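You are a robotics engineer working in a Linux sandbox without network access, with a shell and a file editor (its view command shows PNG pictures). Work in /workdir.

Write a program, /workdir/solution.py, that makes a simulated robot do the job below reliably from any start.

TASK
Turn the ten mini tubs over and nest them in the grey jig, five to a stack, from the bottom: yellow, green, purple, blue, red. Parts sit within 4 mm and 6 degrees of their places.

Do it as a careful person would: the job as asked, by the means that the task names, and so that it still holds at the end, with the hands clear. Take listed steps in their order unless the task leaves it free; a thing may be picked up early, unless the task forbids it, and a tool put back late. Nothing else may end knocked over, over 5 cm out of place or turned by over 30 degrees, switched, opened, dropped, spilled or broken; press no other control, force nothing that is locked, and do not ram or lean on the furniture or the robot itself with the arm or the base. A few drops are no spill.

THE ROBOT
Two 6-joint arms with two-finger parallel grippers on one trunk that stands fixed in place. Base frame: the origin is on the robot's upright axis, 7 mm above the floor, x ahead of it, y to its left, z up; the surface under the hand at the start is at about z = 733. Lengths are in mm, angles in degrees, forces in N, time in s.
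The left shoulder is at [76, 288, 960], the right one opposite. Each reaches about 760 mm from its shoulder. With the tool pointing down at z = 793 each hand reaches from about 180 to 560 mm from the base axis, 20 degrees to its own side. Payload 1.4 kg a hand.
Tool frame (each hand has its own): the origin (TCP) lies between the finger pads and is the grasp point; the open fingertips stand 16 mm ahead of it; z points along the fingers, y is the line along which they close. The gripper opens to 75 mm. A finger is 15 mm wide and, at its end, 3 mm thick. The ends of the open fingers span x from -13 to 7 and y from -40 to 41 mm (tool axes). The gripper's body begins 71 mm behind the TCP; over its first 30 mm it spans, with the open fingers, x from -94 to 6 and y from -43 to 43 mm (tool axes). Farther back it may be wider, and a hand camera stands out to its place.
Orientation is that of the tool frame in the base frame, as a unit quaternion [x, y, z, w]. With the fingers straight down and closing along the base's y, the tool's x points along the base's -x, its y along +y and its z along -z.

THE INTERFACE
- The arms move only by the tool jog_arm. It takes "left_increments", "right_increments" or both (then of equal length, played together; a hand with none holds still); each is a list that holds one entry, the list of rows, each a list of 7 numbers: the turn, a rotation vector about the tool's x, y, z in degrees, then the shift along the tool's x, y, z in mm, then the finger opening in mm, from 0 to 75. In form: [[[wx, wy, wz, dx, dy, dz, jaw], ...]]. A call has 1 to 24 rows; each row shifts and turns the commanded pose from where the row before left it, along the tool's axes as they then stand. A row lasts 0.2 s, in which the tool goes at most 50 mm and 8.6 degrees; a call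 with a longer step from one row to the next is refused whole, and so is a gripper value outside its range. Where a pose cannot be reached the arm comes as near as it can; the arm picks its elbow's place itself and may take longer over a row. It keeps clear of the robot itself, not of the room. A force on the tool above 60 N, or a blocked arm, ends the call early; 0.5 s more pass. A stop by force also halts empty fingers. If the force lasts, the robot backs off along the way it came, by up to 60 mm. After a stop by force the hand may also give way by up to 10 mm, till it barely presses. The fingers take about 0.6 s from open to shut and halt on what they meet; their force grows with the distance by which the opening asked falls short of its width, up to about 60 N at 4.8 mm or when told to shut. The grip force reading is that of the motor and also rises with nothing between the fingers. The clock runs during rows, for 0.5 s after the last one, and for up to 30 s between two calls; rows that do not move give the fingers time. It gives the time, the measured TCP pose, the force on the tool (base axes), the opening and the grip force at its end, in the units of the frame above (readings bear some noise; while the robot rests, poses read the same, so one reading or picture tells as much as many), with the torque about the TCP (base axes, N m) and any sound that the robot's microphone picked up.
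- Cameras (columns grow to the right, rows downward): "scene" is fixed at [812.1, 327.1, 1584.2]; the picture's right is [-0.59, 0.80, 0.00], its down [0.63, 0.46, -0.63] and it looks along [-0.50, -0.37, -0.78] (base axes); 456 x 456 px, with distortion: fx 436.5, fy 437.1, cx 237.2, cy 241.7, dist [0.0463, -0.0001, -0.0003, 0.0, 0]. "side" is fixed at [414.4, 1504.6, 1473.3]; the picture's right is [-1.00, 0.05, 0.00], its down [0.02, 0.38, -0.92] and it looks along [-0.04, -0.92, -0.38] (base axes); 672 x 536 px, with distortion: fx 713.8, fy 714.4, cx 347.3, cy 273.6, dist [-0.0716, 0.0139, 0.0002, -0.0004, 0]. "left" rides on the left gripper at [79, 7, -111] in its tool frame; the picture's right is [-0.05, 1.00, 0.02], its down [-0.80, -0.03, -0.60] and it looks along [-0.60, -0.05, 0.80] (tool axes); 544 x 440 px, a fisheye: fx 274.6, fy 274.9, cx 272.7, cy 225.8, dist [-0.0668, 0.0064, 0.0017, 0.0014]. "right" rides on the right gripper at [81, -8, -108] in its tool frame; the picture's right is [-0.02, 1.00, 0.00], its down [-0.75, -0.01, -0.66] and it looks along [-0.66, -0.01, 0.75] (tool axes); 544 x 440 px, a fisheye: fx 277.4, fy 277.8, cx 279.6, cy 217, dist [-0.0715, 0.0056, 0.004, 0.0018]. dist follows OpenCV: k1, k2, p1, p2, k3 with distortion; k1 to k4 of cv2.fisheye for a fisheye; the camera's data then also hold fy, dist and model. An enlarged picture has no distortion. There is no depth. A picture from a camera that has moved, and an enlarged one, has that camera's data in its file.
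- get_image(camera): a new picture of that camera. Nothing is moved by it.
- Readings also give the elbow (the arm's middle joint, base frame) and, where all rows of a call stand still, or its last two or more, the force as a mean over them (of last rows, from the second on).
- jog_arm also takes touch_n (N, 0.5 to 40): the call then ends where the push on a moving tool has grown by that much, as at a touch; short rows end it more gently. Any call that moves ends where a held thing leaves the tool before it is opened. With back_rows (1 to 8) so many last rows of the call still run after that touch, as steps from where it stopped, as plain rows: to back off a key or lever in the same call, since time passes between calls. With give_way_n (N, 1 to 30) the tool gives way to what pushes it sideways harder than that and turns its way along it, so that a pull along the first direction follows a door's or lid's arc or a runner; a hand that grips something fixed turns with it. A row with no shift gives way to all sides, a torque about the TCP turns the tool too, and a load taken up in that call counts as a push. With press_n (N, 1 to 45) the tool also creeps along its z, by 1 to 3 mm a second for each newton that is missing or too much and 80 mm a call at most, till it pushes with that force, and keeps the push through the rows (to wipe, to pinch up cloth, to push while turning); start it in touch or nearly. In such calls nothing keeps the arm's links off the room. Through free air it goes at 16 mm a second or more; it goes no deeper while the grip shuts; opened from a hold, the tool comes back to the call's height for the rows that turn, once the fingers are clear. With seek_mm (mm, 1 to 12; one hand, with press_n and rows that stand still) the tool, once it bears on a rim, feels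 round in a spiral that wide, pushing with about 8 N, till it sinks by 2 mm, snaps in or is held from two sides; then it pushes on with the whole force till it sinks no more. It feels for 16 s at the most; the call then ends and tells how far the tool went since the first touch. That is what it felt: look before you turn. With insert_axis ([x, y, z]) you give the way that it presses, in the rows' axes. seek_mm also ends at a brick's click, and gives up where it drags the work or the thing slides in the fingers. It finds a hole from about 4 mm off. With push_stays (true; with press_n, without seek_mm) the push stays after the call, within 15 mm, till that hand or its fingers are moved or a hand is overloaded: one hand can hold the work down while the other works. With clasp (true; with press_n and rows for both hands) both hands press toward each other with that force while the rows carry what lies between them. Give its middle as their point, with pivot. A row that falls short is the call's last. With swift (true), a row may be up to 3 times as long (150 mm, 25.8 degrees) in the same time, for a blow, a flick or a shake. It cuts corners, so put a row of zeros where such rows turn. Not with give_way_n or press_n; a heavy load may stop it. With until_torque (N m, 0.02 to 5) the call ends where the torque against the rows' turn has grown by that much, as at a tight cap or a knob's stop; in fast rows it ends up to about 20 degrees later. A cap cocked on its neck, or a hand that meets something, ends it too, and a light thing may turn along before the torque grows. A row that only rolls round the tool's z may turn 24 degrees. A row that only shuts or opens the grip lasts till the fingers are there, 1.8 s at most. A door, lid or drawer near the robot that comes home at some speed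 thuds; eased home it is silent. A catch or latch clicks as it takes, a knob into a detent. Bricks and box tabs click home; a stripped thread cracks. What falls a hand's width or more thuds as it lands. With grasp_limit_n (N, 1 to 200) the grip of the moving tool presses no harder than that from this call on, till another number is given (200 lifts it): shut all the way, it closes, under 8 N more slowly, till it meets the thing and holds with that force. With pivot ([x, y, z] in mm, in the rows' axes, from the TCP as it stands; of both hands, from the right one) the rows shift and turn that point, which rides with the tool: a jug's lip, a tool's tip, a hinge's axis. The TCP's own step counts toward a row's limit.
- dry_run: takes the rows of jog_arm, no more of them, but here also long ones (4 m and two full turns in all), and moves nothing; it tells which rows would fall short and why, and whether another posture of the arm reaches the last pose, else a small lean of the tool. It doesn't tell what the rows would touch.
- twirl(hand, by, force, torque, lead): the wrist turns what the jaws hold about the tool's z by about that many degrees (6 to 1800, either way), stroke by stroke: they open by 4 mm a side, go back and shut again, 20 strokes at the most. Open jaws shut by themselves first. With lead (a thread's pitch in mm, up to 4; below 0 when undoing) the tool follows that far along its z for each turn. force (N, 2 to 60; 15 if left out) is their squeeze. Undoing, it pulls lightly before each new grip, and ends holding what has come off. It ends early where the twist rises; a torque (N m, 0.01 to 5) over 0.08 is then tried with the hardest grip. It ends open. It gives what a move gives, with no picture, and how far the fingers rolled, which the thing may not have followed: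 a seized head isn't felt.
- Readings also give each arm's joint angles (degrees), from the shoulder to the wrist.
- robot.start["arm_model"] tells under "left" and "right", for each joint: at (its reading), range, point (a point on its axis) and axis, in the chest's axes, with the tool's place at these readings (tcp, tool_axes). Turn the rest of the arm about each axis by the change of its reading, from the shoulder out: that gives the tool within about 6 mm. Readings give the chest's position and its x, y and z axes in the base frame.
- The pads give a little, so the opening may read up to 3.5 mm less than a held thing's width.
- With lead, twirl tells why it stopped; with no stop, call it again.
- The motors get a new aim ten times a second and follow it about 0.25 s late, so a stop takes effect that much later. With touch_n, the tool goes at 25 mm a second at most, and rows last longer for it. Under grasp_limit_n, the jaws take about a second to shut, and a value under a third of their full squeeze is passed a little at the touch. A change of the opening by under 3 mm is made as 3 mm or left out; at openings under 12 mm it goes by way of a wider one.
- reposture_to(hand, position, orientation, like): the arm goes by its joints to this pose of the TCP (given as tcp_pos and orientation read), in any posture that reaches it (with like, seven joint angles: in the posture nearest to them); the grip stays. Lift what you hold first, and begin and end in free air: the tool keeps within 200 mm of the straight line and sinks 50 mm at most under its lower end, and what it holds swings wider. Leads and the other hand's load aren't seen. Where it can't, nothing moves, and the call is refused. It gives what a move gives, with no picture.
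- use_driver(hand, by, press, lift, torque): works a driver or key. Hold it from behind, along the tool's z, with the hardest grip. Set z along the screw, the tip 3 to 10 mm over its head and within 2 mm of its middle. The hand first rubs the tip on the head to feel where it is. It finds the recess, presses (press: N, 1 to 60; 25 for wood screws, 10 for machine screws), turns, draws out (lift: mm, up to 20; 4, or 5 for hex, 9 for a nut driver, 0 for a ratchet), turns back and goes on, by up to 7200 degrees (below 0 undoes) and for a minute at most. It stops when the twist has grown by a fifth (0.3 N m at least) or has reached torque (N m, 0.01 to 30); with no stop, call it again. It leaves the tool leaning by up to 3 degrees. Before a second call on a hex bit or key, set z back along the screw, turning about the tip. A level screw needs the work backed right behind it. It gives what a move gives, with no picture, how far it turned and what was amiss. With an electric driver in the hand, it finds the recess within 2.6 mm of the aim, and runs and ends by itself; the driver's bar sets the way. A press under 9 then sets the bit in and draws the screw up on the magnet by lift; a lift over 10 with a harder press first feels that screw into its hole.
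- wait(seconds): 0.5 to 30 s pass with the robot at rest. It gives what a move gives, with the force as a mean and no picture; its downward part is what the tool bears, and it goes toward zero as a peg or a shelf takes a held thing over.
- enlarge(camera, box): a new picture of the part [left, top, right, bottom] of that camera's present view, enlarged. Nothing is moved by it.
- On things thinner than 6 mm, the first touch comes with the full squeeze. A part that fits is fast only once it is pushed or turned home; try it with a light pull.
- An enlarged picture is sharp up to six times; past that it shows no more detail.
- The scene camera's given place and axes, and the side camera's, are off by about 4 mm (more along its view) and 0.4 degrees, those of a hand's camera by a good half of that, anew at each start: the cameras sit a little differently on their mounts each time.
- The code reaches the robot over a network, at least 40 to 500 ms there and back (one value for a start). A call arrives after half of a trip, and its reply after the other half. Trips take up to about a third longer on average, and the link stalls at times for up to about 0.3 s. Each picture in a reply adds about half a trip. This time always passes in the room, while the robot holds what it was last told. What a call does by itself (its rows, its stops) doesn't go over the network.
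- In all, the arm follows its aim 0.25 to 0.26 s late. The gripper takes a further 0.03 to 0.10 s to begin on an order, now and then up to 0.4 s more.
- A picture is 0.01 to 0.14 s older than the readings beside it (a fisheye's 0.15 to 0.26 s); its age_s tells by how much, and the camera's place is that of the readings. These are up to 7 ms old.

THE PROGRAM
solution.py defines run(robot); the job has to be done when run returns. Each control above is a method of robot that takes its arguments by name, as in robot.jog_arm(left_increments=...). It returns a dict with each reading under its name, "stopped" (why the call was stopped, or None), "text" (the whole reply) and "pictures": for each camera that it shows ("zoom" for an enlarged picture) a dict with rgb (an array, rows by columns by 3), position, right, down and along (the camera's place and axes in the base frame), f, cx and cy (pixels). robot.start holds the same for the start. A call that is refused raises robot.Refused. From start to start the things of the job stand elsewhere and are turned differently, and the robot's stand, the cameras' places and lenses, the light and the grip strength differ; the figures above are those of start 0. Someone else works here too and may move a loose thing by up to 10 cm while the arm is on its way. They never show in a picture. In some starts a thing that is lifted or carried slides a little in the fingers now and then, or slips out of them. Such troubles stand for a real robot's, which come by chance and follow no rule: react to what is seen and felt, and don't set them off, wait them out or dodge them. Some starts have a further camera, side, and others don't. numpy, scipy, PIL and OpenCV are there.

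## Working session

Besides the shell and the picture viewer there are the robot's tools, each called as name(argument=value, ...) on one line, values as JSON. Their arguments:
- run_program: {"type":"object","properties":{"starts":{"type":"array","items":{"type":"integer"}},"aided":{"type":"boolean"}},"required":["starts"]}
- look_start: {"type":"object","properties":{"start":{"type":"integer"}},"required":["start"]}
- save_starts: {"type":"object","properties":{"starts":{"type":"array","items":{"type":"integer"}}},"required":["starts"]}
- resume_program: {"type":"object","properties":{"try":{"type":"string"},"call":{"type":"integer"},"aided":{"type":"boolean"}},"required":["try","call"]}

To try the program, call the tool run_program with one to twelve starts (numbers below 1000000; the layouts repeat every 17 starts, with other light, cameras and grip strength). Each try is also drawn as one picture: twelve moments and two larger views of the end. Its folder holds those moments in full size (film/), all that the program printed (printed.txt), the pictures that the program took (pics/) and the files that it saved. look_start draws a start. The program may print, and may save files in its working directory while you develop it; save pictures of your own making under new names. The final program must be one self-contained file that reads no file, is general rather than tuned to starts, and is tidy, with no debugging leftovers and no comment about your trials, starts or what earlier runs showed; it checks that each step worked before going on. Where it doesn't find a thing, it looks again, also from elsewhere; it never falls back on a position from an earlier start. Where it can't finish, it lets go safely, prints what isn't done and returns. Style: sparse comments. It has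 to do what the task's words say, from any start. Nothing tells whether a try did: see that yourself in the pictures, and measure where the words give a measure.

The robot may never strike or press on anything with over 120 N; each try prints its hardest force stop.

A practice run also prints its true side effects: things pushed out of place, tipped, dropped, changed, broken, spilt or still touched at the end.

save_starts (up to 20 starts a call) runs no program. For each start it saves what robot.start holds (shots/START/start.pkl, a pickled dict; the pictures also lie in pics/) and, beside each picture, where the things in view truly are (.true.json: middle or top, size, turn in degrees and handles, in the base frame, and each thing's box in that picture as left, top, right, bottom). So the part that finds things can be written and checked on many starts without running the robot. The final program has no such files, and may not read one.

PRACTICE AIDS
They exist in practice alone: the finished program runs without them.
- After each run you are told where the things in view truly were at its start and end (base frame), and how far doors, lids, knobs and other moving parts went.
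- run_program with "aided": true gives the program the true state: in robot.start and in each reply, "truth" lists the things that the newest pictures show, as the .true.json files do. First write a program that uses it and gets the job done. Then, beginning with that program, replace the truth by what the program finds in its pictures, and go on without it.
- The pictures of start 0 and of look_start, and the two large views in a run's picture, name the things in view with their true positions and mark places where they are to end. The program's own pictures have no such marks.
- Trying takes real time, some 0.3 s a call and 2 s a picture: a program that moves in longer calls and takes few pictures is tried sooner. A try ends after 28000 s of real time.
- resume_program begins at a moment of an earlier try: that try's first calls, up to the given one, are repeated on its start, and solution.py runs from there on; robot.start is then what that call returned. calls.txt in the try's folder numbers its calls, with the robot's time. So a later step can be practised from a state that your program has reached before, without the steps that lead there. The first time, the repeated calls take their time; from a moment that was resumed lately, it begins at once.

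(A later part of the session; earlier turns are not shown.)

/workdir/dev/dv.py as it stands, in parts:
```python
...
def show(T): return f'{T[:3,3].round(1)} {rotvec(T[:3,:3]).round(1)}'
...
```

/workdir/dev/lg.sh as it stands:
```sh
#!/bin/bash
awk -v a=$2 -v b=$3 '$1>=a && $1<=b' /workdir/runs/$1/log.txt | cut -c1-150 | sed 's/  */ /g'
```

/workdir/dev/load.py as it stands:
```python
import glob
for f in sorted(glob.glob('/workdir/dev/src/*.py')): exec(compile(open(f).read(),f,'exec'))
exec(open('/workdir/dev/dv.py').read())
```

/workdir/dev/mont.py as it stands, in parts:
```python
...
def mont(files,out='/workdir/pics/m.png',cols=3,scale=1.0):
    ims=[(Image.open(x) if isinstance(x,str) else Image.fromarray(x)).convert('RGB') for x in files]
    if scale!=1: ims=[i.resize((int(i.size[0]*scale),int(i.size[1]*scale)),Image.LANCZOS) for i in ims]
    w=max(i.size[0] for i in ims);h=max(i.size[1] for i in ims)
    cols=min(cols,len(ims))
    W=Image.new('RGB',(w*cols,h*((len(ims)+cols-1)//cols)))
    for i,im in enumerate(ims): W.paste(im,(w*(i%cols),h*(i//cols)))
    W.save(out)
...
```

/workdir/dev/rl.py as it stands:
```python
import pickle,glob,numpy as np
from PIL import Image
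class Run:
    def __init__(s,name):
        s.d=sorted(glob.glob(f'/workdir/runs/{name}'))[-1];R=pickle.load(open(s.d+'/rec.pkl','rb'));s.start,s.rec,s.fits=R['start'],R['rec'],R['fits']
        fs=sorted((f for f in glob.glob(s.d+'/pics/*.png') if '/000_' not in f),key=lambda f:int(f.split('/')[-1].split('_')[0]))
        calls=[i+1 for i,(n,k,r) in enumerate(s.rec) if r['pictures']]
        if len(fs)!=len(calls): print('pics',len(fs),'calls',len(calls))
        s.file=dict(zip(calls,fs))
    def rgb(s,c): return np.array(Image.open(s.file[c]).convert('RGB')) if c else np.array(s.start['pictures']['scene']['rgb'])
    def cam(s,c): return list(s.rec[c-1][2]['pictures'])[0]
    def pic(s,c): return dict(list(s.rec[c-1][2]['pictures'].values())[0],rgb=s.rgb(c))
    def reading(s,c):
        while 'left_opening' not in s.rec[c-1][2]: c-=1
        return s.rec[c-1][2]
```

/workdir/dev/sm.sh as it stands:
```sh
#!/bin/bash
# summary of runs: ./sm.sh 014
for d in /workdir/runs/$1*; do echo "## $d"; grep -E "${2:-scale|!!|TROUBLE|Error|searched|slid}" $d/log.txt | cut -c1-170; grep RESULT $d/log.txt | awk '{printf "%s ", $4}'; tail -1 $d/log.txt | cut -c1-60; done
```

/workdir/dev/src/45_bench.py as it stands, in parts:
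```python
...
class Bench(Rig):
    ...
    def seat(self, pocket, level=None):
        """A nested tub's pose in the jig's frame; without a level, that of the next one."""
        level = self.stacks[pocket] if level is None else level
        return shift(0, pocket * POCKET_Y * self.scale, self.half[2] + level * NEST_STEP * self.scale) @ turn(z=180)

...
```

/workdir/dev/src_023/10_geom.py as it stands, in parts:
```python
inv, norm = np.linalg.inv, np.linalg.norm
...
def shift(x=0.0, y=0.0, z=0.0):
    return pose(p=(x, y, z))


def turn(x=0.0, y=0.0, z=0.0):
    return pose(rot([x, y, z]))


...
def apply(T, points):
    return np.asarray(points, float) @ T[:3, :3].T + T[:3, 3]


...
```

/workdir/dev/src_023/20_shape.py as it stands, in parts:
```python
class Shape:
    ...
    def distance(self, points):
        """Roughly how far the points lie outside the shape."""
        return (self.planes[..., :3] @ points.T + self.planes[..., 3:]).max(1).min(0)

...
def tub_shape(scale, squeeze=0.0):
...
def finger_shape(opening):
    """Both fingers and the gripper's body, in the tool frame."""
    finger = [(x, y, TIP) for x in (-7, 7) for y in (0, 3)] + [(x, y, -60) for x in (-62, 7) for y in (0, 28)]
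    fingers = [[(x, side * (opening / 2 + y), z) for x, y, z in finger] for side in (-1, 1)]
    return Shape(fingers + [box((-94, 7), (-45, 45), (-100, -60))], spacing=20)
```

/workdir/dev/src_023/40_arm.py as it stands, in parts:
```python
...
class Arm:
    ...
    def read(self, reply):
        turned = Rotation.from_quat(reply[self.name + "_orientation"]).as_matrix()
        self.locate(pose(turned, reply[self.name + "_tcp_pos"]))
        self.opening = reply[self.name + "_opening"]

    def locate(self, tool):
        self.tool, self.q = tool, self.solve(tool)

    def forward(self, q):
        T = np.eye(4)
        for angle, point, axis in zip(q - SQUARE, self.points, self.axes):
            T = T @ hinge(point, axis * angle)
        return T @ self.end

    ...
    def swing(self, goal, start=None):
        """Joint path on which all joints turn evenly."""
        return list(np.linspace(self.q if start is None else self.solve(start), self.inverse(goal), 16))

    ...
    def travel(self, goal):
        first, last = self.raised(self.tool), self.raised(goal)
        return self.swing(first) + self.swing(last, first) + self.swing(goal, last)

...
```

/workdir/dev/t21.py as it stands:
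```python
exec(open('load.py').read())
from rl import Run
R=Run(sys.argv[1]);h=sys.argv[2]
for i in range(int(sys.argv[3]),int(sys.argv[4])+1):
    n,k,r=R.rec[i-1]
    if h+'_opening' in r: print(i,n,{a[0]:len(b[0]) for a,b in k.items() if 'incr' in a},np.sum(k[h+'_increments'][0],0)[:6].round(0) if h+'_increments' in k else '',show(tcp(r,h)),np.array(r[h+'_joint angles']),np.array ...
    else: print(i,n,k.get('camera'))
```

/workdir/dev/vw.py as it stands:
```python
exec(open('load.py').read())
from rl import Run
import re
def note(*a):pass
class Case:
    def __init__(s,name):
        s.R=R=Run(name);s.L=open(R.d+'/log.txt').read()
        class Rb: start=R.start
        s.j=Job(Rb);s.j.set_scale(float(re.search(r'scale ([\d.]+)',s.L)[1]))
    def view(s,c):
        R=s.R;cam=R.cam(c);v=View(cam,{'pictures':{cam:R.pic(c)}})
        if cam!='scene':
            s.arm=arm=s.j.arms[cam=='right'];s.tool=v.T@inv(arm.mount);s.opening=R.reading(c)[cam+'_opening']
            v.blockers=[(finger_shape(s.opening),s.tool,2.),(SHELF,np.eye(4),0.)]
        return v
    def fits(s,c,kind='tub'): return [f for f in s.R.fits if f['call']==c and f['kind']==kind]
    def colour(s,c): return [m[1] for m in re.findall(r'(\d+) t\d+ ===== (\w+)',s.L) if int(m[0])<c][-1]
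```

```bash
cd /workdir/dev; ./sm.sh 023; ./lg.sh 023_start101 315 365 | grep -v "fit \(see_load\|offset\)"
```

```text
## /workdir/runs/023_start100
  5 t6 scale 1.038 jig 0.401 [545.7 57.2 739.4][-0.1 0.0 10.2]
 64 t176 slid [2.6 -0.0 -1.8][0.0 -3.9 0.7]
278 t739 !! jog_arm ['heard: thud', 'stopped in row 9 (right hand): the held thing left the tool; the commanded pose is now the measured one']
280 t741 TROUBLE stopped in row 9 (right hand): the held thing left the tool; the commanded pose is now the measured one
0 0 1 1 2 2 3 3 4 4 316 t854 top 4 [0.3 -0.3 0.4][-0.0 -0.1 0.2]
## /workdir/runs/023_start101
  5 t5 scale 1.085 jig 0.41 [414.8 5.4 740.1][0.0 0.0 -8.3]
 59 t148 slid [-3.7 -0.2 -3.0][-0.6 -0.6 -1.0]
154 t342 slid [-4.3 0.8 -1.0][0.4 1.0 -1.7]
201 t434 TROUBLE a blue tub is not where it was expected
327 t748 TROUBLE the jig is not where it was expected
355 t816 TROUBLE a red tub does not sit in its seat
0 0 1 1 2 2 3 3 4 4 4 360 t829 RESULT 4 [-1.9 2.2 -6.8][0.5 0.2 -0.6]
## /workdir/runs/023_start102
  5 t5 scale 0.965 jig 0.509 [397.8 -49.9 740.9][0.0 0.0 -7.6]
 27 t84 slid [-3.8 0.4 -2.3][0.6 0.3 0.6]
 77 t185 TROUBLE a green tub could not be gripped where it lay
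141 t346 slid [-5.6 0.2 -2.3][0.4 0.2 1.0]
198 t466 slid [-1.2 -3.4 1.3][2.8 0.4 -2.3]
0 0 1 1 2 2 3 3 4 4 322 t748 top 4 [0.3 0.3 -0.3][0.3 -0.9 -0.6]
## /workdir/runs/023_start103
  5 t7 scale 1.039 jig 0.498 [569.9 -11.9 739.7][0.0 0.0 -2.5]
 28 t94 !! jog_arm ['heard: thud', 'stopped in row 19 (right hand): the held thing left the tool; the commanded pose is now the measured one']
 30 t96 TROUBLE stopped in row 19 (right hand): the held thing left the tool; the commanded pose is now the measured one
223 t576 slid [-2.3 -3.0 -0.6][-0.7 0.6 2.0]
252 t648 slid [-3.6 3.2 -0.9][1.8 0.2 -4.1]
306 t786 !! jog_arm ["right hand out of reach, approached as far as the arm can: row 1 (row 1: the arm can't take that pose from this posture; short by 0.0 mm and 3.0 deg
0 0 1 1 2 2 3 3 4 4 320 t820 top 4 [0.4 0.2 -0.2][0.3 -0.4 0.5]
## /workdir/runs/023_start104
  5 t6 scale 1.006 jig 0.425 [573.3 -114.1 739.0][0.1 0.0 -12.4]
131 t278 slid [-3.5 1.9 -2.2][0.8 -0.3 -0.9]
189 t396 slid [-5.9 0.1 -1.5][0.2 1.0 0.6]
281 t596 slid [-6.0 0.9 -0.5][0.2 1.4 0.0]
0 0 1 1 2 2 3 3 4 4 315 t679 top 4 [1.3 -0.8 1.0][0.4 -0.2 -0.4]
## /workdir/runs/023_start105
  5 t5 scale 1.035 jig 0.437 [560.6 22.5 740.7][0.0 0.0 0.1]
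129 t299 slid [7.8 -0.7 0.5][-0.4 -4.1 -0.5]
216 t477 !! jog_arm ['stopped in row 6 (right hand): the held thing left the tool; the commanded pose is now the measured one']
218 t479 TROUBLE stopped in row 6 (right hand): the held thing left the tool; the commanded pose is now the measured one
237 t541 !! jog_arm ['heard: thud', 'stopped in row 7 (right hand): the held thing left the tool; the commanded pose is now the measured one']
239 t543 TROUBLE stopped in row 7 (right hand): the held thing left the tool; the commanded pose is now the measured one
344 t814 !! jog_arm ['stopped in row 5 (right hand): the held thing left the tool; the commanded pose is now the measured one']
346 t815 TROUBLE stopped in row 5 (right hand): the held thing left the tool; the commanded pose is now the measured one
0 0 1 1 2 2 3 3 4 4 386 t928 top 4 [1.1 -1.2 1.6][-0.5 -0.1 0.7]
## /workdir/runs/023_start106
  5 t5 scale 0.936 jig 0.493 [386.2 24.9 740.6][-0.0 0.0 -4.1]
178 t372 !! jog_arm ["left hand out of reach, approached as far as the arm can: row 1 (row 1: the arm can't take that pose from this posture; short by 0.0 mm and 4.0 degr
241 t505 slid [0.9 1.0 -2.6][-0.5 -4.2 0.2]
269 t571 !! jog_arm ["left hand out of reach, approached as far as the arm can: row 1 (row 1: the arm can't take that pose from this posture; short by 0.0 mm and 3.0 degr
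0 0 1 1 2 2 3 3 4 4 314 t674 top 4 [-0.1 0.4 -0.6][0.5 -0.6 -0.1]
## /workdir/runs/023_start107
  5 t5 scale 1.074 jig 0.473 [489.2 95.8 739.8][-0.0 -0.0 10.5]
 48 t128 !! jog_arm ['stopped in row 6 (right hand): the held thing left the tool; the commanded pose is now the measured one']
 50 t130 TROUBLE stopped in row 6 (right hand): the held thing left the tool; the commanded pose is now the measured one
0 0 1 1 2 2 3 3 4 4 335 t847 top 4 [-1.1 1.2 -1.2][0.7 0.1 -0.7]
## /workdir/runs/023_start108
  5 t6 scale 1.074 jig 0.51 [420.9 49.4 740.4][0.0 -0.0 11.2]
122 t261 slid [-2.2 1.0 -1.0][0.8 0.0 -3.6]
0 0 1 1 2 2 3 3 4 4 305 t670 top 4 [-0.3 1.0 -1.0][1.1 -0.5 -0.3]
## /workdir/runs/023_start109
  5 t5 scale 1.043 jig 0.466 [479.2 -63.8 738.7][0.1 -0.0 -7.3]
118 t324 slid [-2.1 3.0 -1.4][1.2 -0.2 -1.0]
0 0 1 1 2 2 3 3 4 4 303 t830 top 4 [-0.6 0.7 -1.4][0.5 -0.7 -0.1]
## /workdir/runs/023_start110
  5 t6 scale 0.964 jig 0.383 [450.3 37.9 739.2][-0.0 -0.0 0.4]
 35 t104 slid [-10.6 7.7 -3.5][-1.0 1.1 1.2]
124 t316 slid [-3.3 2.4 -2.0][0.7 -0.3 -1.1]
0 0 1 1 2 2 3 3 4 4 306 t812 top 4 [-0.0 0.3 -0.5][0.4 -0.6 -0.1]
## /workdir/runs/023_start111
  5 t5 scale 0.963 jig 0.5 [512.2 120.0 739.9][-0.0 0.0 12.5]
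 28 t81 slid [-2.8 -1.8 2.1][1.4 0.6 3.2]
147 t322 slid [-4.7 1.2 -2.0][0.8 0.8 -1.4]
178 t386 slid [-3.5 0.4 0.7][0.2 2.5 -0.2]
264 t576 slid [-8.0 -0.1 -1.0][2.9 4.1 2.1]
295 t650 slid [-0.6 -0.8 0.2][-2.8 -2.5 0.4]
0 0 1 1 2 2 3 3 4 4 302 t665 top 4 [-1.2 0.8 -0.6][0.5 0.2 -0.5]
317 t726 fit hand_over tub 0.546 0.68 1 [3.8 7.3 12.1][2.7 -1.9 0.4]
319 t728 fit take tub 0.533 0.656 0.941 [0.8 0.9 -0.6][0.5 0.2 -0.4]
319 t728 outside [-0.4 -0.2 -0.4][-0.5 0.4 -0.1]
321 t735 gripped 7.2 71.29
322 t735 fit take tub 0.532 0.72 0.703 [-3.1 1.5 -2.9][0.6 1.0 0.2]
322 t735 taken [-2.9 -0.4 -2.6][0.5 1.2 0.6]
325 t743 pocket left 1 0 [48.5 42.9 25.2][156.9 -8.1 -58.5]
327 t748 TROUBLE the jig is not where it was expected
329 t757 put down 21.84 [487.9 205.3 765.4][-0.3 1.0 134.0]
335 t769 landed 8 16.88
339 t775 ===== red
339 t775 plan left -22.38 [30.2 -43.5 25.0][-164.6 -3.3 29.0] None tub [498.1 201.8 785.1][-3.6 0.6 133.7]
341 t779 fit spot tub 0.569 0.689 1 [-6.8 -9.9 -12.5][-1.3 -0.5 -0.1]
343 t782 fit take tub 0.527 0.71 0.883 [2.2 5.5 -2.7][-0.5 0.0 0.3]
343 t782 outside [-2.5 7.3 -1.3][0.3 0.0 -0.0]
345 t789 gripped 6.6 71.29
346 t789 fit take tub 0.567 0.743 0.607 [1.8 2.5 1.1][-0.1 0.3 0.6]
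346 t789 taken [0.1 -0.1 4.0][-0.4 0.8 0.8]
347 t791 pocket left 1 0.614 [29.2 -44.0 21.2][-164.3 -2.4 27.7]
349 t795 fit check_stack tub 0.668 0.824 0.5 [-0.3 1.0 -1.1][0.9 -0.3 -0.2]
349 t795 top 3 [-0.3 1.0 -1.1][0.9 -0.3 -0.2]
349 t795 over seat [9.4 4.6 86.5][3.4 -0.8 -0.5]
351 t803 over seat [-2.3 -0.4 55.3][0.3 -0.4 0.1]
355 t816 fit place jig 0.297 0.451 0.708 [5.8 1.4 -4.8][1.0 0.4 -0.0]
355 t816 fit place jig 0.307 0.453 0.709 [0.2 -0.0 -0.1][0.0 -0.1 0.0]
355 t816 fit place jig 0.304 0.452 0.709 [6.0 1.4 -4.9][1.0 0.4 -0.0]
355 t816 fit place jig 0.307 0.453 0.709 [-0.0 0.0 -0.0][0.0 0.0 -0.0]
355 t816 fit check_stack tub 0.602 0.783 0.829 [1.7 -0.4 5.4][1.3 0.4 -0.3]
355 t816 RESULT 4 [1.7 -0.4 5.4][1.3 0.4 -0.3]
355 t816 TROUBLE a red tub does not sit in its seat
358 t827 ===== red
358 t827 plan left -12.24 [22.8 -43.7 25.7][-166.4 -1.7 14.6] None tub [423.2 74.4 828.0][-0.4 2.0 171.4]
360 t829 fit spot tub 0.666 0.824 0.89 [-23.1 12.6 5.8][0.4 3.8 1.8]
360 t829 fit deliver jig 0.304 0.449 0.814 [30.3 -13.3 7.6][-2.0 -5.2 2.0]
360 t829 fit deliver jig 0.323 0.459 0.813 [-0.5 -0.1 0.1][-0.2 2.1 -0.1]
360 t829 fit deliver jig 0.343 0.499 0.848 [27.1 -11.6 20.1][-1.2 -4.0 2.1]
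360 t829 fit deliver jig 0.346 0.498 0.847 [-0.0 -0.0 0.0][-0.0 0.0 0.0]
360 t829 RESULT 4 [-1.9 2.2 -6.8][0.5 0.2 -0.6]
```

View /workdir/runs/023_start101/film.png

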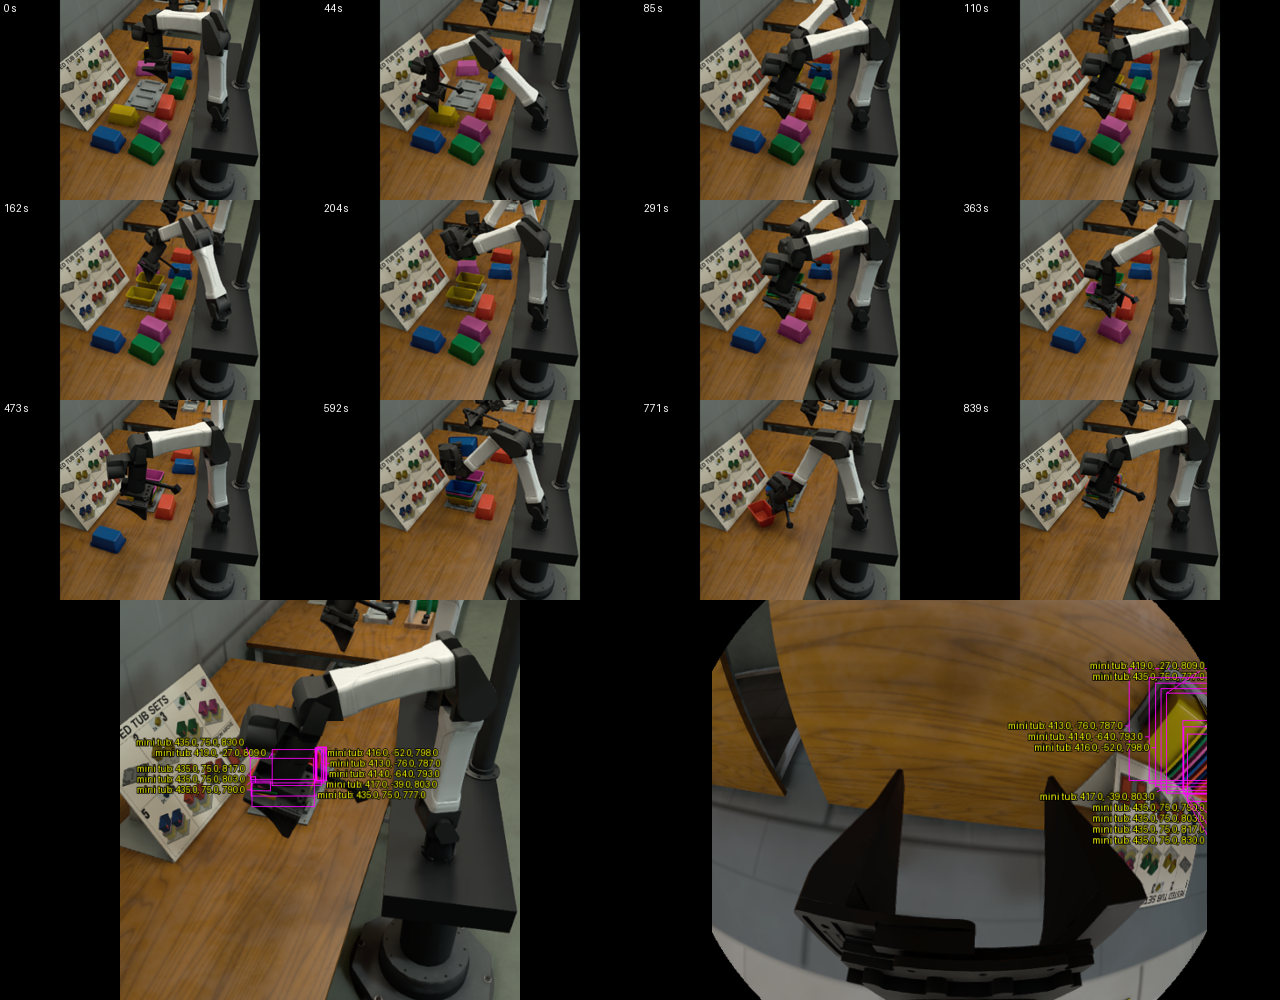

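```bash
cd /workdir/dev; ./lg.sh 023_start101 288 327 | grep -v "fit \(see_load\)"; python3 t21.py 023_start101 right 296 316; python3 -c "
from rl import Run
R=Run('023_start101');print([(c,R.cam(c)) for c in R.file if 290<c<330])"
```

```text
288 t661 fit hand_over tub 0.535 0.654 0.967 [7.3 0.5 3.3][-3.3 -2.9 -0.5]
290 t664 fit take tub 0.55 0.652 0.911 [-0.8 2.7 0.9][0.4 0.2 -0.2]
290 t664 outside [0.6 3.1 -0.7][-0.6 -0.2 -0.5]
292 t670 gripped 7.2 71.29
293 t670 fit take tub 0.56 0.675 0.678 [-1.9 -1.9 -0.7][-0.6 0.4 -0.5]
293 t670 taken [-0.6 -0.9 -0.3][-0.3 0.3 -0.4]
296 t678 pocket right -1 3.009 [36.0 -42.3 24.6][-162.6 -5.2 38.6]
298 t682 fit offset jig 0.478 0.661 0.835 [2.9 3.7 1.5][0.1 -0.3 0.5]
298 t682 fit offset jig 0.478 0.66 0.835 [-0.0 -0.0 0.0][0.0 0.0 -0.0]
298 t682 fit check_stack tub 0.603 0.744 0.509 [0.8 -0.0 2.2][1.8 -0.2 -0.7]
298 t682 top 3 [0.8 -0.0 2.2][1.8 -0.2 -0.7]
298 t682 over seat [6.0 1.4 91.7][0.6 -0.9 0.5]
301 t689 fit offset jig 0.473 0.661 0.831 [-1.4 -3.5 -0.8][-0.1 0.3 -0.1]
301 t689 fit offset jig 0.476 0.66 0.831 [0.0 -0.0 0.0][-0.0 -0.0 -0.0]
301 t689 over seat [0.4 -2.9 50.4][0.6 0.4 0.1]
305 t698 fit place jig 0.449 0.652 0.73 [-0.9 1.1 -0.5][0.1 -0.1 -0.4]
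305 t698 fit place jig 0.452 0.653 0.728 [-0.1 -0.1 0.1][-0.0 0.0 -0.0]
305 t698 fit check_stack tub 0.601 0.746 0.825 [-0.3 -1.7 1.6][0.5 0.4 0.4]
305 t698 RESULT 4 [-0.3 -1.7 1.6][0.5 0.4 0.4]
305 t698 fit check_stack tub 0.62 0.759 0.881 [-0.9 -0.4 -0.5][0.1 0.2 0.2]
305 t698 top 3 [-0.9 -0.4 -0.5][0.1 0.2 0.2]
305 t698 ===== red
305 t698 plan right -26.24 [-2.2 0.0 -24.1][-15.7 0.0 179.3] None tub [258.0 -384.9 766.4][-179.1 16.1 0.4]
307 t705 fit spot tub 0.56 0.666 1 [20.8 7.8 -1.7][2.5 5.3 0.8]
309 t708 fit take tub 0.571 0.682 1 [-1.1 0.8 -5.8][-0.7 -1.2 -0.0]
309 t708 outside [-1.5 0.1 5.5][-0.2 -1.2 -0.1]
311 t713 gripped 68.5 71.29
312 t713 fit take tub 0.511 0.691 0.79 [-0.3 1.3 -4.2][-0.4 -2.8 -0.6]
312 t713 taken [2.8 -0.0 -5.1][-3.5 0.1 179.4]
313 t715 meeting [-0.2 -0.5 -0.0 1.1 0.1 -0.1] 20
317 t726 fit hand_over tub 0.546 0.68 1 [3.8 7.3 12.1][2.7 -1.9 0.4]
319 t728 fit take tub 0.533 0.656 0.941 [0.8 0.9 -0.6][0.5 0.2 -0.4]
319 t728 outside [-0.4 -0.2 -0.4][-0.5 0.4 -0.1]
321 t735 gripped 7.2 71.29
322 t735 fit take tub 0.532 0.72 0.703 [-3.1 1.5 -2.9][0.6 1.0 0.2]
322 t735 taken [-2.9 -0.4 -2.6][0.5 1.2 0.6]
325 t743 pocket left 1 0 [48.5 42.9 25.2][156.9 -8.1 -58.5]
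327 t748 fit offset jig 0.246 0.366 0.718 [1.4 2.6 -0.2][1.5 -0.5 0.2]
327 t748 fit offset jig 0.259 0.379 0.717 [-1.3 -0.7 0.3][-0.6 0.8 0.3]
327 t748 fit offset jig 0.26 0.378 0.717 [0.0 2.0 0.1][0.9 0.4 0.6]
327 t748 fit offset jig 0.26 0.379 0.717 [0.1 -0.1 0.0][-0.0 -0.1 -0.1]
327 t748 TROUBLE the jig is not where it was expected
296 jog_arm {'l': 17}  [ 381.8  -33.4 1077.2] [ 24.2 120.8 105.8] [ 18.6  -2.2   0.  132.1 -29.7  43.7  80.5] [-3. -2.  0.] 7.2
297 jog_arm {'r': 20} [  83.  -23.  -35.   39. -132.  100.] [372.1  -5.2 949.9] [  8.1 154.5 -14.3] [ 48.8  34.6   0.   66.2  71.5 115.7  52.9] [3. 4. 1.] 7.2
298 get_image right
299 jog_arm {'r': 9} [ 3.  1.  1. 21. 11. 60.] [379.   -2.6 906.5] [  8.7 153.8 -13.8] [ 48.4  35.9   0.   74.   61.7 116.1  53.1] [0. 0. 0.] 7.2
300 jog_arm {'r': 4} [ -1.  -1.   0.  -6.   3. -19.] [377.5  -1.6 907.6] [  8.9 153.6 -13.9] [ 48.8  35.9   0.   73.8  62.1 116.4  53.5] [-2. -4.  0.] 7.2
301 get_image right
302 jog_arm {'r': 10} [-1.  3. -1. 31.  5. 51.] [376.3  -2.4 868. ] [  9.1 154.3 -13.4] [ 48.5  37.2   0.   80.7  53.9 115.5  53.4] [-1.  0.  0.] 7.0
303 jog_arm {'r': 3} [0. 0. 0. 0. 0. 0.] [376.8  -2.2 867.9] [  9.1 154.2 -13.2] [ 48.5  37.2   0.   80.8  53.6 115.4  53.3] [-1.  0.  2.] 30.9
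304 jog_arm {'r': 10} [  0.  -1.   0. -32.   3. -66.] [378.3   5.5 931.7] [  8.9 154.3 -13.4] [ 49.   37.1   0.   66.3  68.5 115.5  53.8] [-3. -5. -1.] 30.9
305 get_image right
306 jog_arm {'r': 21} [ -11.   36.   -1.   45. -407.  147.] [ 255.8 -384.9  880.9] [ -15.  -169.1   -1.7] [-20.2  11.1   0.  118.4  60.7  91.6  -9.9] [1. 0. 2.] 75.0
307 get_image right
308 jog_arm {'r': 10} [ -2.  -5.   0. -22. -12.  52.] [ 270.  -398.2  825.9] [ -16.3 -174.5   -4. ] [-23.4  16.5   0.  124.2  44.6  88.9 -12.8] [0. 0. 1.] 75.0
309 get_image right
310 jog_arm {'r': 9} [ 3.  2.  1. -3. -3. 27.] [ 268.4 -397.9  796.6] [ -16.5 -172.5   -3.3] [-23.   22.2   0.  125.4  39.4  89.8 -12.1] [-1. -1.  1.] 75.0
311 jog_arm {'r': 3} [0. 0. 0. 0. 0. 0.] [ 268.4 -398.1  796.6] [ -16.5 -172.6   -3.3] [-23.   22.2   0.  125.4  39.3  89.8 -12.1] [-1. -0.  1.] 68.5
312 get_image right
313 jog_arm {'r': 5} [  0.  -2.   0.  -2.  -2. -77.] [ 272.1 -399.4  855.6] [ -16.4 -173.5   -2.8] [-22.8  14.    0.  119.8  52.3  90.  -12. ] [-1. -0. -3.] 68.5
314 jog_arm {'r': 24} [-85.   4.  24.  52. 416. 103.] [ 399.9    7.1 1041.8] [  9.7 126.9 117.7] [ 20.9  18.2   0.  120.7 -40.4  30.4  82.1] [ 1. -1.  1.] 68.5
315 jog_arm {'r': 1} [0. 0. 0. 0. 0. 0.] [ 399.9    7.1 1041.8] [  9.7 126.9 117.7] [ 20.9  18.2   0.  120.7 -40.4  30.4  82.2] [ 2. -1.  1.] 68.5
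316 jog_arm {'l': 19}  [ 399.9    7.1 1041.8] [  9.7 126.9 117.7] [ 20.9  18.2   0.  120.7 -40.4  30.4  82.2] [ 1. -1.  1.] 68.5
[(293, 'right'), (298, 'right'), (301, 'right'), (305, 'right'), (307, 'right'), (309, 'right'), (312, 'right'), (317, 'left'), (319, 'left'), (322, 'left'), (327, 'left')]
```

```bash
cd /workdir/dev; cat > q.py <<'EOF'
exec(open('vw.py').read())
C=Case('023_start101');R=C.R;j=C.j
ims=[]
for c in (305,307,312,317,322,327):
    im=(255*(R.rgb(c)/255)**0.75).astype(np.uint8);cv2.putText(im,str(c),(5,20),0,0.7,(255,255,0),2);ims.append(im)
mont(ims,cols=3)
arm=j.arms[1];A=tcp(R.reading(304),'right');B=tcp(R.reading(306),'right');arm.locate(A)
J=C.fits(305,'jig')[1]['T'];top=J@j.seat(-1,4);print('top',show(top),'rim z',top[2,3]+j.half[2])
hand=finger_shape(75).points
for q in arm.travel(B)[::2]:
    T=arm.forward(q);P=apply(T,hand);print(show(T),'lowest',P[:,2].min().round(),'dist',j.tub_shape.distance(apply(inv(top),P)).min().round())
print(np.round(R.rec[305][1]['right_increments'][0],0))
EOF
rm -f ../pics/m.png; python3 q.py
```

```text
top [406.  -44.1 828.7] [  0.   -6.8 170.9] rim z 859.0865996115521
[378.3   5.5 931.7] [  8.9 154.3 -13.4] lowest 909.0 dist 44.0
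[378.5   5.7 936.2] [  8.9 154.3 -13.4] lowest 913.0 dist 49.0
[378.6   5.9 940.6] [  8.9 154.3 -13.4] lowest 918.0 dist 53.0
[378.7   6.  945.1] [  8.9 154.3 -13.4] lowest 922.0 dist 56.0
[378.7   6.  949.5] [  8.9 154.3 -13.4] lowest 927.0 dist 61.0
[378.7   5.9 954. ] [  8.9 154.3 -13.4] lowest 931.0 dist 65.0
[378.6   5.8 958.4] [  8.9 154.3 -13.4] lowest 936.0 dist 70.0
[378.4   5.6 962.8] [  8.9 154.3 -13.4] lowest 940.0 dist 74.0
[378.3   5.5 965. ] [  8.9 154.3 -13.4] lowest 942.0 dist 76.0
[396.8 -64.4 966.7] [  9.2 159.6 -17.9] lowest 942.0 dist 81.0
[ 401.7 -132.9  968.4] [  9.8 165.2 -20.7] lowest 943.0 dist 88.0
[ 394.1 -197.2  969.7] [ 10.6 171.  -21.3] lowest 944.0 dist 94.0
[ 375.5 -255.1  970.4] [ 11.6 176.6 -19.7] lowest 946.0 dist 106.0
[ 348.1 -304.7  970.3] [ -12.5 -176.    15.4] lowest 947.0 dist 135.0
[ 314.  -344.7  969.2] [ -13.3 -172.5    9.3] lowest 948.0 dist 163.0
[ 275.7 -374.2  966.7] [ -14.4 -170.     2.1] lowest 948.0 dist 186.0
[ 255.8 -384.9  965. ] [ -15.  -169.1   -1.7] lowest 948.0 dist 200.0
[ 257.3 -385.5  953.5] [ -15.  -169.1   -1.7] lowest 936.0 dist 203.0
[ 258.3 -385.8  942.1] [ -15.  -169.1   -1.7] lowest 925.0 dist 206.0
[ 258.9 -386.   930.7] [ -15.  -169.1   -1.7] lowest 914.0 dist 209.0
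[ 259.  -386.1  919.4] [ -15.  -169.1   -1.7] lowest 902.0 dist 212.0
[ 258.6 -385.9  908.2] [ -15.  -169.1   -1.7] lowest 891.0 dist 215.0
[ 257.8 -385.6  897.2] [ -15.  -169.1   -1.7] lowest 880.0 dist 218.0
[ 256.6 -385.2  886.3] [ -15.  -169.1   -1.7] lowest 869.0 dist 220.0
[[  0.   0.  -0.  -5.  -1. -10.  75.]
 [ -0.   1.  -1. -12.  -9. -17.  75.]
 [  0.   2.  -0. -12. -40.  -5.  75.]
 [  1.   3.  -0.  -9. -32.   9.  75.]
 [  1.   3.  -0.  -6. -33.   8.  75.]
 [  1.   3.  -0.  -3. -34.   8.  75.]
 [  0.   3.  -0.   0. -34.   8.  75.]
 [ -0.   3.  -0.   3. -34.   7.  75.]
 [ -1.   3.  -0.   7. -33.   7.  75.]
 [ -1.   3.   0.  10. -32.   7.  75.]
 [ -2.   3.   0.  14. -31.   7.  75.]
 [ -2.   3.   0.  17. -29.   7.  75.]
 [ -3.   3.   0.  21. -27.   7.  75.]
 [ -3.   2.   0.  24. -23.   8.  75.]
 [ -2.  -1.   0.   3. -14.  20.  75.]
 [ -0.   2.  -0.  -6.  -1.  43.  75.]
 [  0.  -0.   0.  -2.  -0.  23.  75.]
 [  0.  -0.   0.  -0.   0.  12.  75.]
 [  0.   0.   0.   0.   0.   0.  75.]
 [  0.   0.   0.   0.   0.   0.  75.]
 [  0.   0.   0.   0.   0.   0.  75.]]
```

View /workdir/pics/m.png

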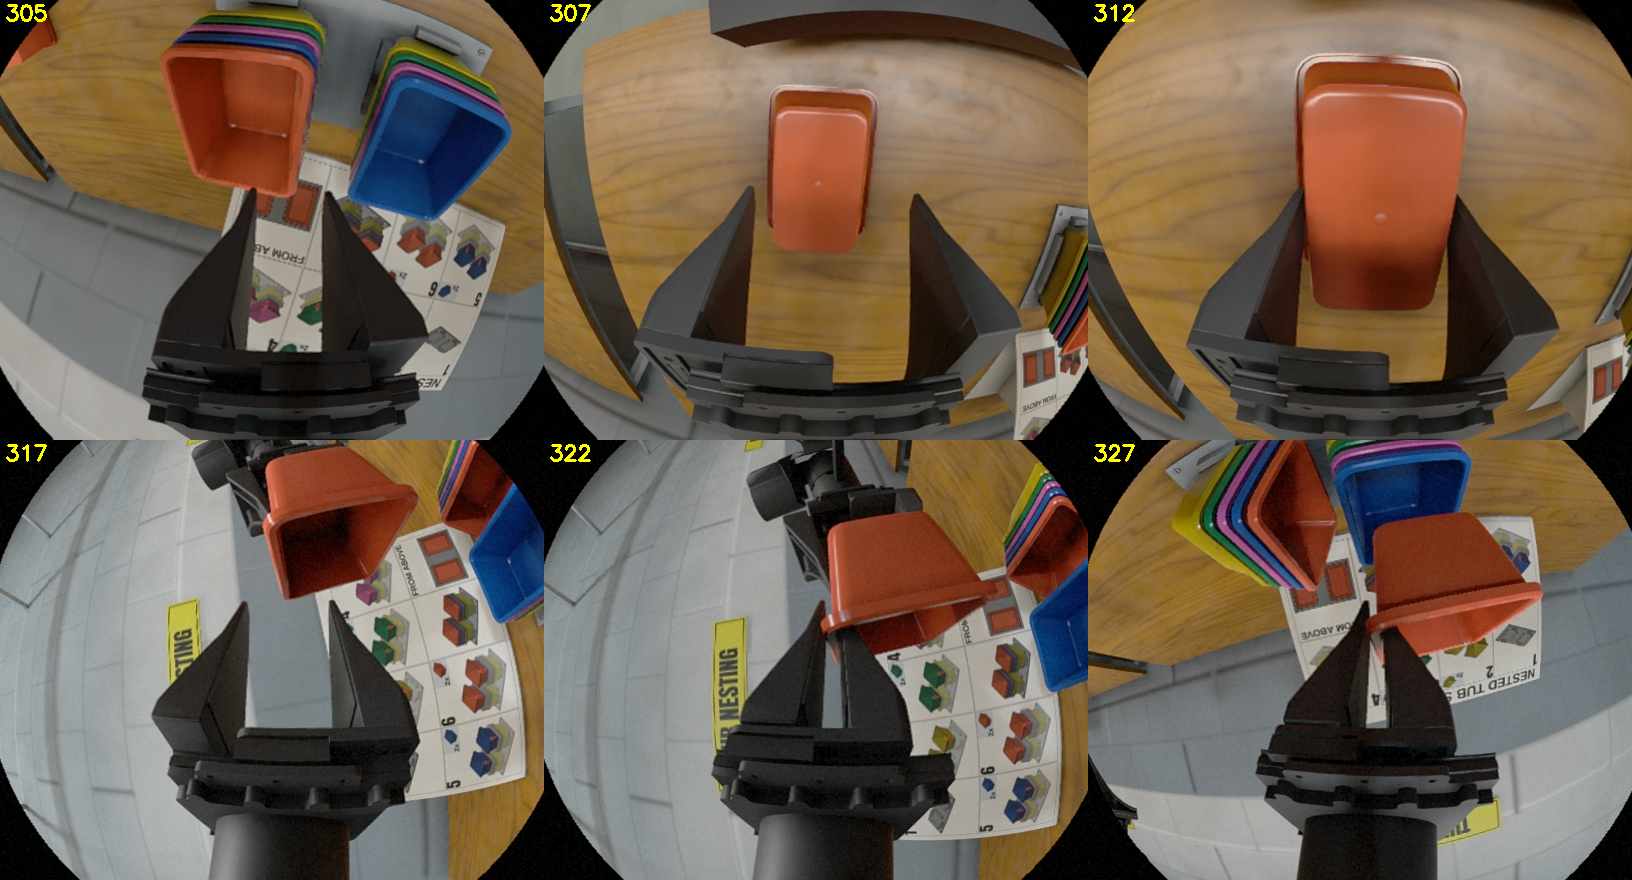

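```bash
cd /workdir/dev; cat > q.py <<'EOF'
exec(open('vw.py').read())
C=Case('023_start101');R=C.R;j=C.j
arm=j.arms[1];A=tcp(R.reading(313),'right');B=tcp(R.reading(315),'right');arm.locate(A)
top=shift(417,-62,830)@turn(z=-8)
ih=inv(tcp(R.reading(311),'right'))@C.fits(312)[0]['T']
hand=finger_shape(68).points
for q in arm.travel(B)[14:34]:
    T=arm.forward(q);P=apply(T,hand);Q=apply(T@ih,j.tub_shape.points);cam=apply(T,arm.mount[:3,3]);w=apply(T@inv(arm.end),arm.wrist)
    d=lambda X:j.tub_shape.distance(apply(inv(top),X)).min().round()
    print(show(T),'hand',P[:,2].min().round(),d(P),'tub',Q[:,2].min().round(),d(Q),'cam',cam.round(),'wrist',w.round())
arm=j.arms[0];arm.locate(tcp(R.reading(315),'left'))
for q in arm.swing(tcp(R.reading(316),'left'))[::2]:
    T=arm.forward(q);print(show(T),apply(T,arm.mount[:3,3]).round())
EOF
python3 q.py
```

```text
[ 273.4 -400.   957.5] [ -16.4 -173.5   -2.8] hand 940.0 221.0 tub 905.0 250.0 cam [ 205. -398. 1070.] wrist [ 332. -415. 1118.]
[ 272.1 -399.4  965. ] [ -16.4 -173.5   -2.8] hand 948.0 219.0 tub 913.0 249.0 cam [ 203. -397. 1077.] wrist [ 331. -414. 1126.]
[ 272.1 -399.4  965. ] [ -16.4 -173.5   -2.8] hand 948.0 219.0 tub 913.0 249.0 cam [ 203. -397. 1077.] wrist [ 331. -414. 1126.]
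[ 306.9 -382.   950.2] [ 22.1 177.8   6.2] hand 932.0 202.0 tub 890.0 224.0 cam [ 226. -378. 1054.] wrist [ 346. -404. 1116.]
[ 340.9 -361.6  939.2] [ 25.8 171.   10.7] hand 918.0 183.0 tub 872.0 197.0 cam [ 249. -356. 1034.] wrist [ 360. -392. 1108.]
[ 373.2 -338.1  932.2] [ 28.6 164.6  16.3] hand 908.0 162.0 tub 859.0 166.0 cam [ 273. -334. 1017.] wrist [ 374. -379. 1099.]
[ 402.7 -311.7  929.2] [ 30.6 158.5  22.9] hand 901.0 138.0 tub 852.0 132.0 cam [ 295. -310. 1005.] wrist [ 386. -365. 1092.]
[ 428.7 -282.7  929.9] [ 31.8 153.   30.3] hand 899.0 116.0 tub 849.0 95.0 cam [ 315. -284.  996.] wrist [ 397. -349. 1086.]
[ 450.3 -251.6  934.1] [ 32.4 147.9  38.3] hand 901.0 87.0 tub 852.0 55.0 cam [ 332. -258.  991.] wrist [ 407. -333. 1080.]
[ 466.8 -219.1  941.4] [ 32.4 143.4  46.8] hand 906.0 90.0 tub 859.0 36.0 cam [ 345. -232.  990.] wrist [ 415. -315. 1075.]
[ 477.9 -185.8  951.3] [ 31.8 139.3  55.6] hand 914.0 73.0 tub 870.0 26.0 cam [ 354. -206.  992.] wrist [ 422. -297. 1070.]
[ 483.  -152.5  963.1] [ 30.5 135.8  64.7] hand 924.0 64.0 tub 885.0 25.0 cam [ 359. -181.  996.] wrist [ 427. -278. 1066.]
[ 482.3 -119.9  976.4] [ 28.6 132.9  73.9] hand 937.0 77.0 tub 902.0 42.0 cam [ 359. -158. 1003.] wrist [ 430. -259. 1063.]
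[475.7 -88.9 990.3] [ 26.2 130.5  83.1] hand 950.0 90.0 tub 921.0 60.0 cam [ 355. -137. 1010.] wrist [ 431. -240. 1061.]
[ 463.7  -60.2 1004.4] [ 23.1 128.7  92.2] hand 963.0 102.0 tub 940.0 80.0 cam [ 346. -118. 1019.] wrist [ 431. -220. 1058.]
[ 446.6  -34.3 1018. ] [ 19.3 127.4 101.1] hand 971.0 110.0 tub 959.0 98.0 cam [ 335. -104. 1027.] wrist [ 428. -201. 1057.]
[ 425.1  -11.7 1030.7] [ 14.9 126.9 109.7] hand 978.0 117.0 tub 976.0 115.0 cam [ 321.  -92. 1034.] wrist [ 423. -182. 1056.]
[ 399.9    7.1 1041.8] [  9.7 126.9 117.7] hand 984.0 124.0 tub 991.0 131.0 cam [ 305.  -84. 1041.] wrist [ 417. -164. 1055.]
[ 399.9    7.1 1041.8] [  9.7 126.9 117.7] hand 984.0 124.0 tub 991.0 131.0 cam [ 305.  -84. 1041.] wrist [ 417. -164. 1055.]
[ 399.9    7.1 1041.8] [  9.7 126.9 117.7] hand 984.0 124.0 tub 991.0 131.0 cam [ 305.  -84. 1041.] wrist [ 417. -164. 1055.]
[ 339.1  399.6 1000. ] [  0.2 155.    0.2] [ 221.  405. 1067.]
[378.8 365.7 996.5] [ -8.1 146.1 -10.9] [ 252.  371. 1044.]
[ 410.9  327.7 1000.4] [-14.2 138.  -23.6] [ 279.  336. 1032.]
[ 433.   287.3 1010.5] [-18.4 130.9 -37.5] [ 299.  299. 1029.]
[ 443.8  246.4 1025.1] [-20.9 125.1 -52.1] [ 310.  266. 1033.]
[ 442.6  207.3 1042.1] [-21.8 120.7 -67. ] [ 310.  236. 1043.]
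[ 430.   172.  1059.4] [-21.2 117.9 -81.8] [ 301.  214. 1056.]
[ 407.4  142.1 1075. ] [-19.2 117.  -96.1] [ 285.  200. 1069.]
```

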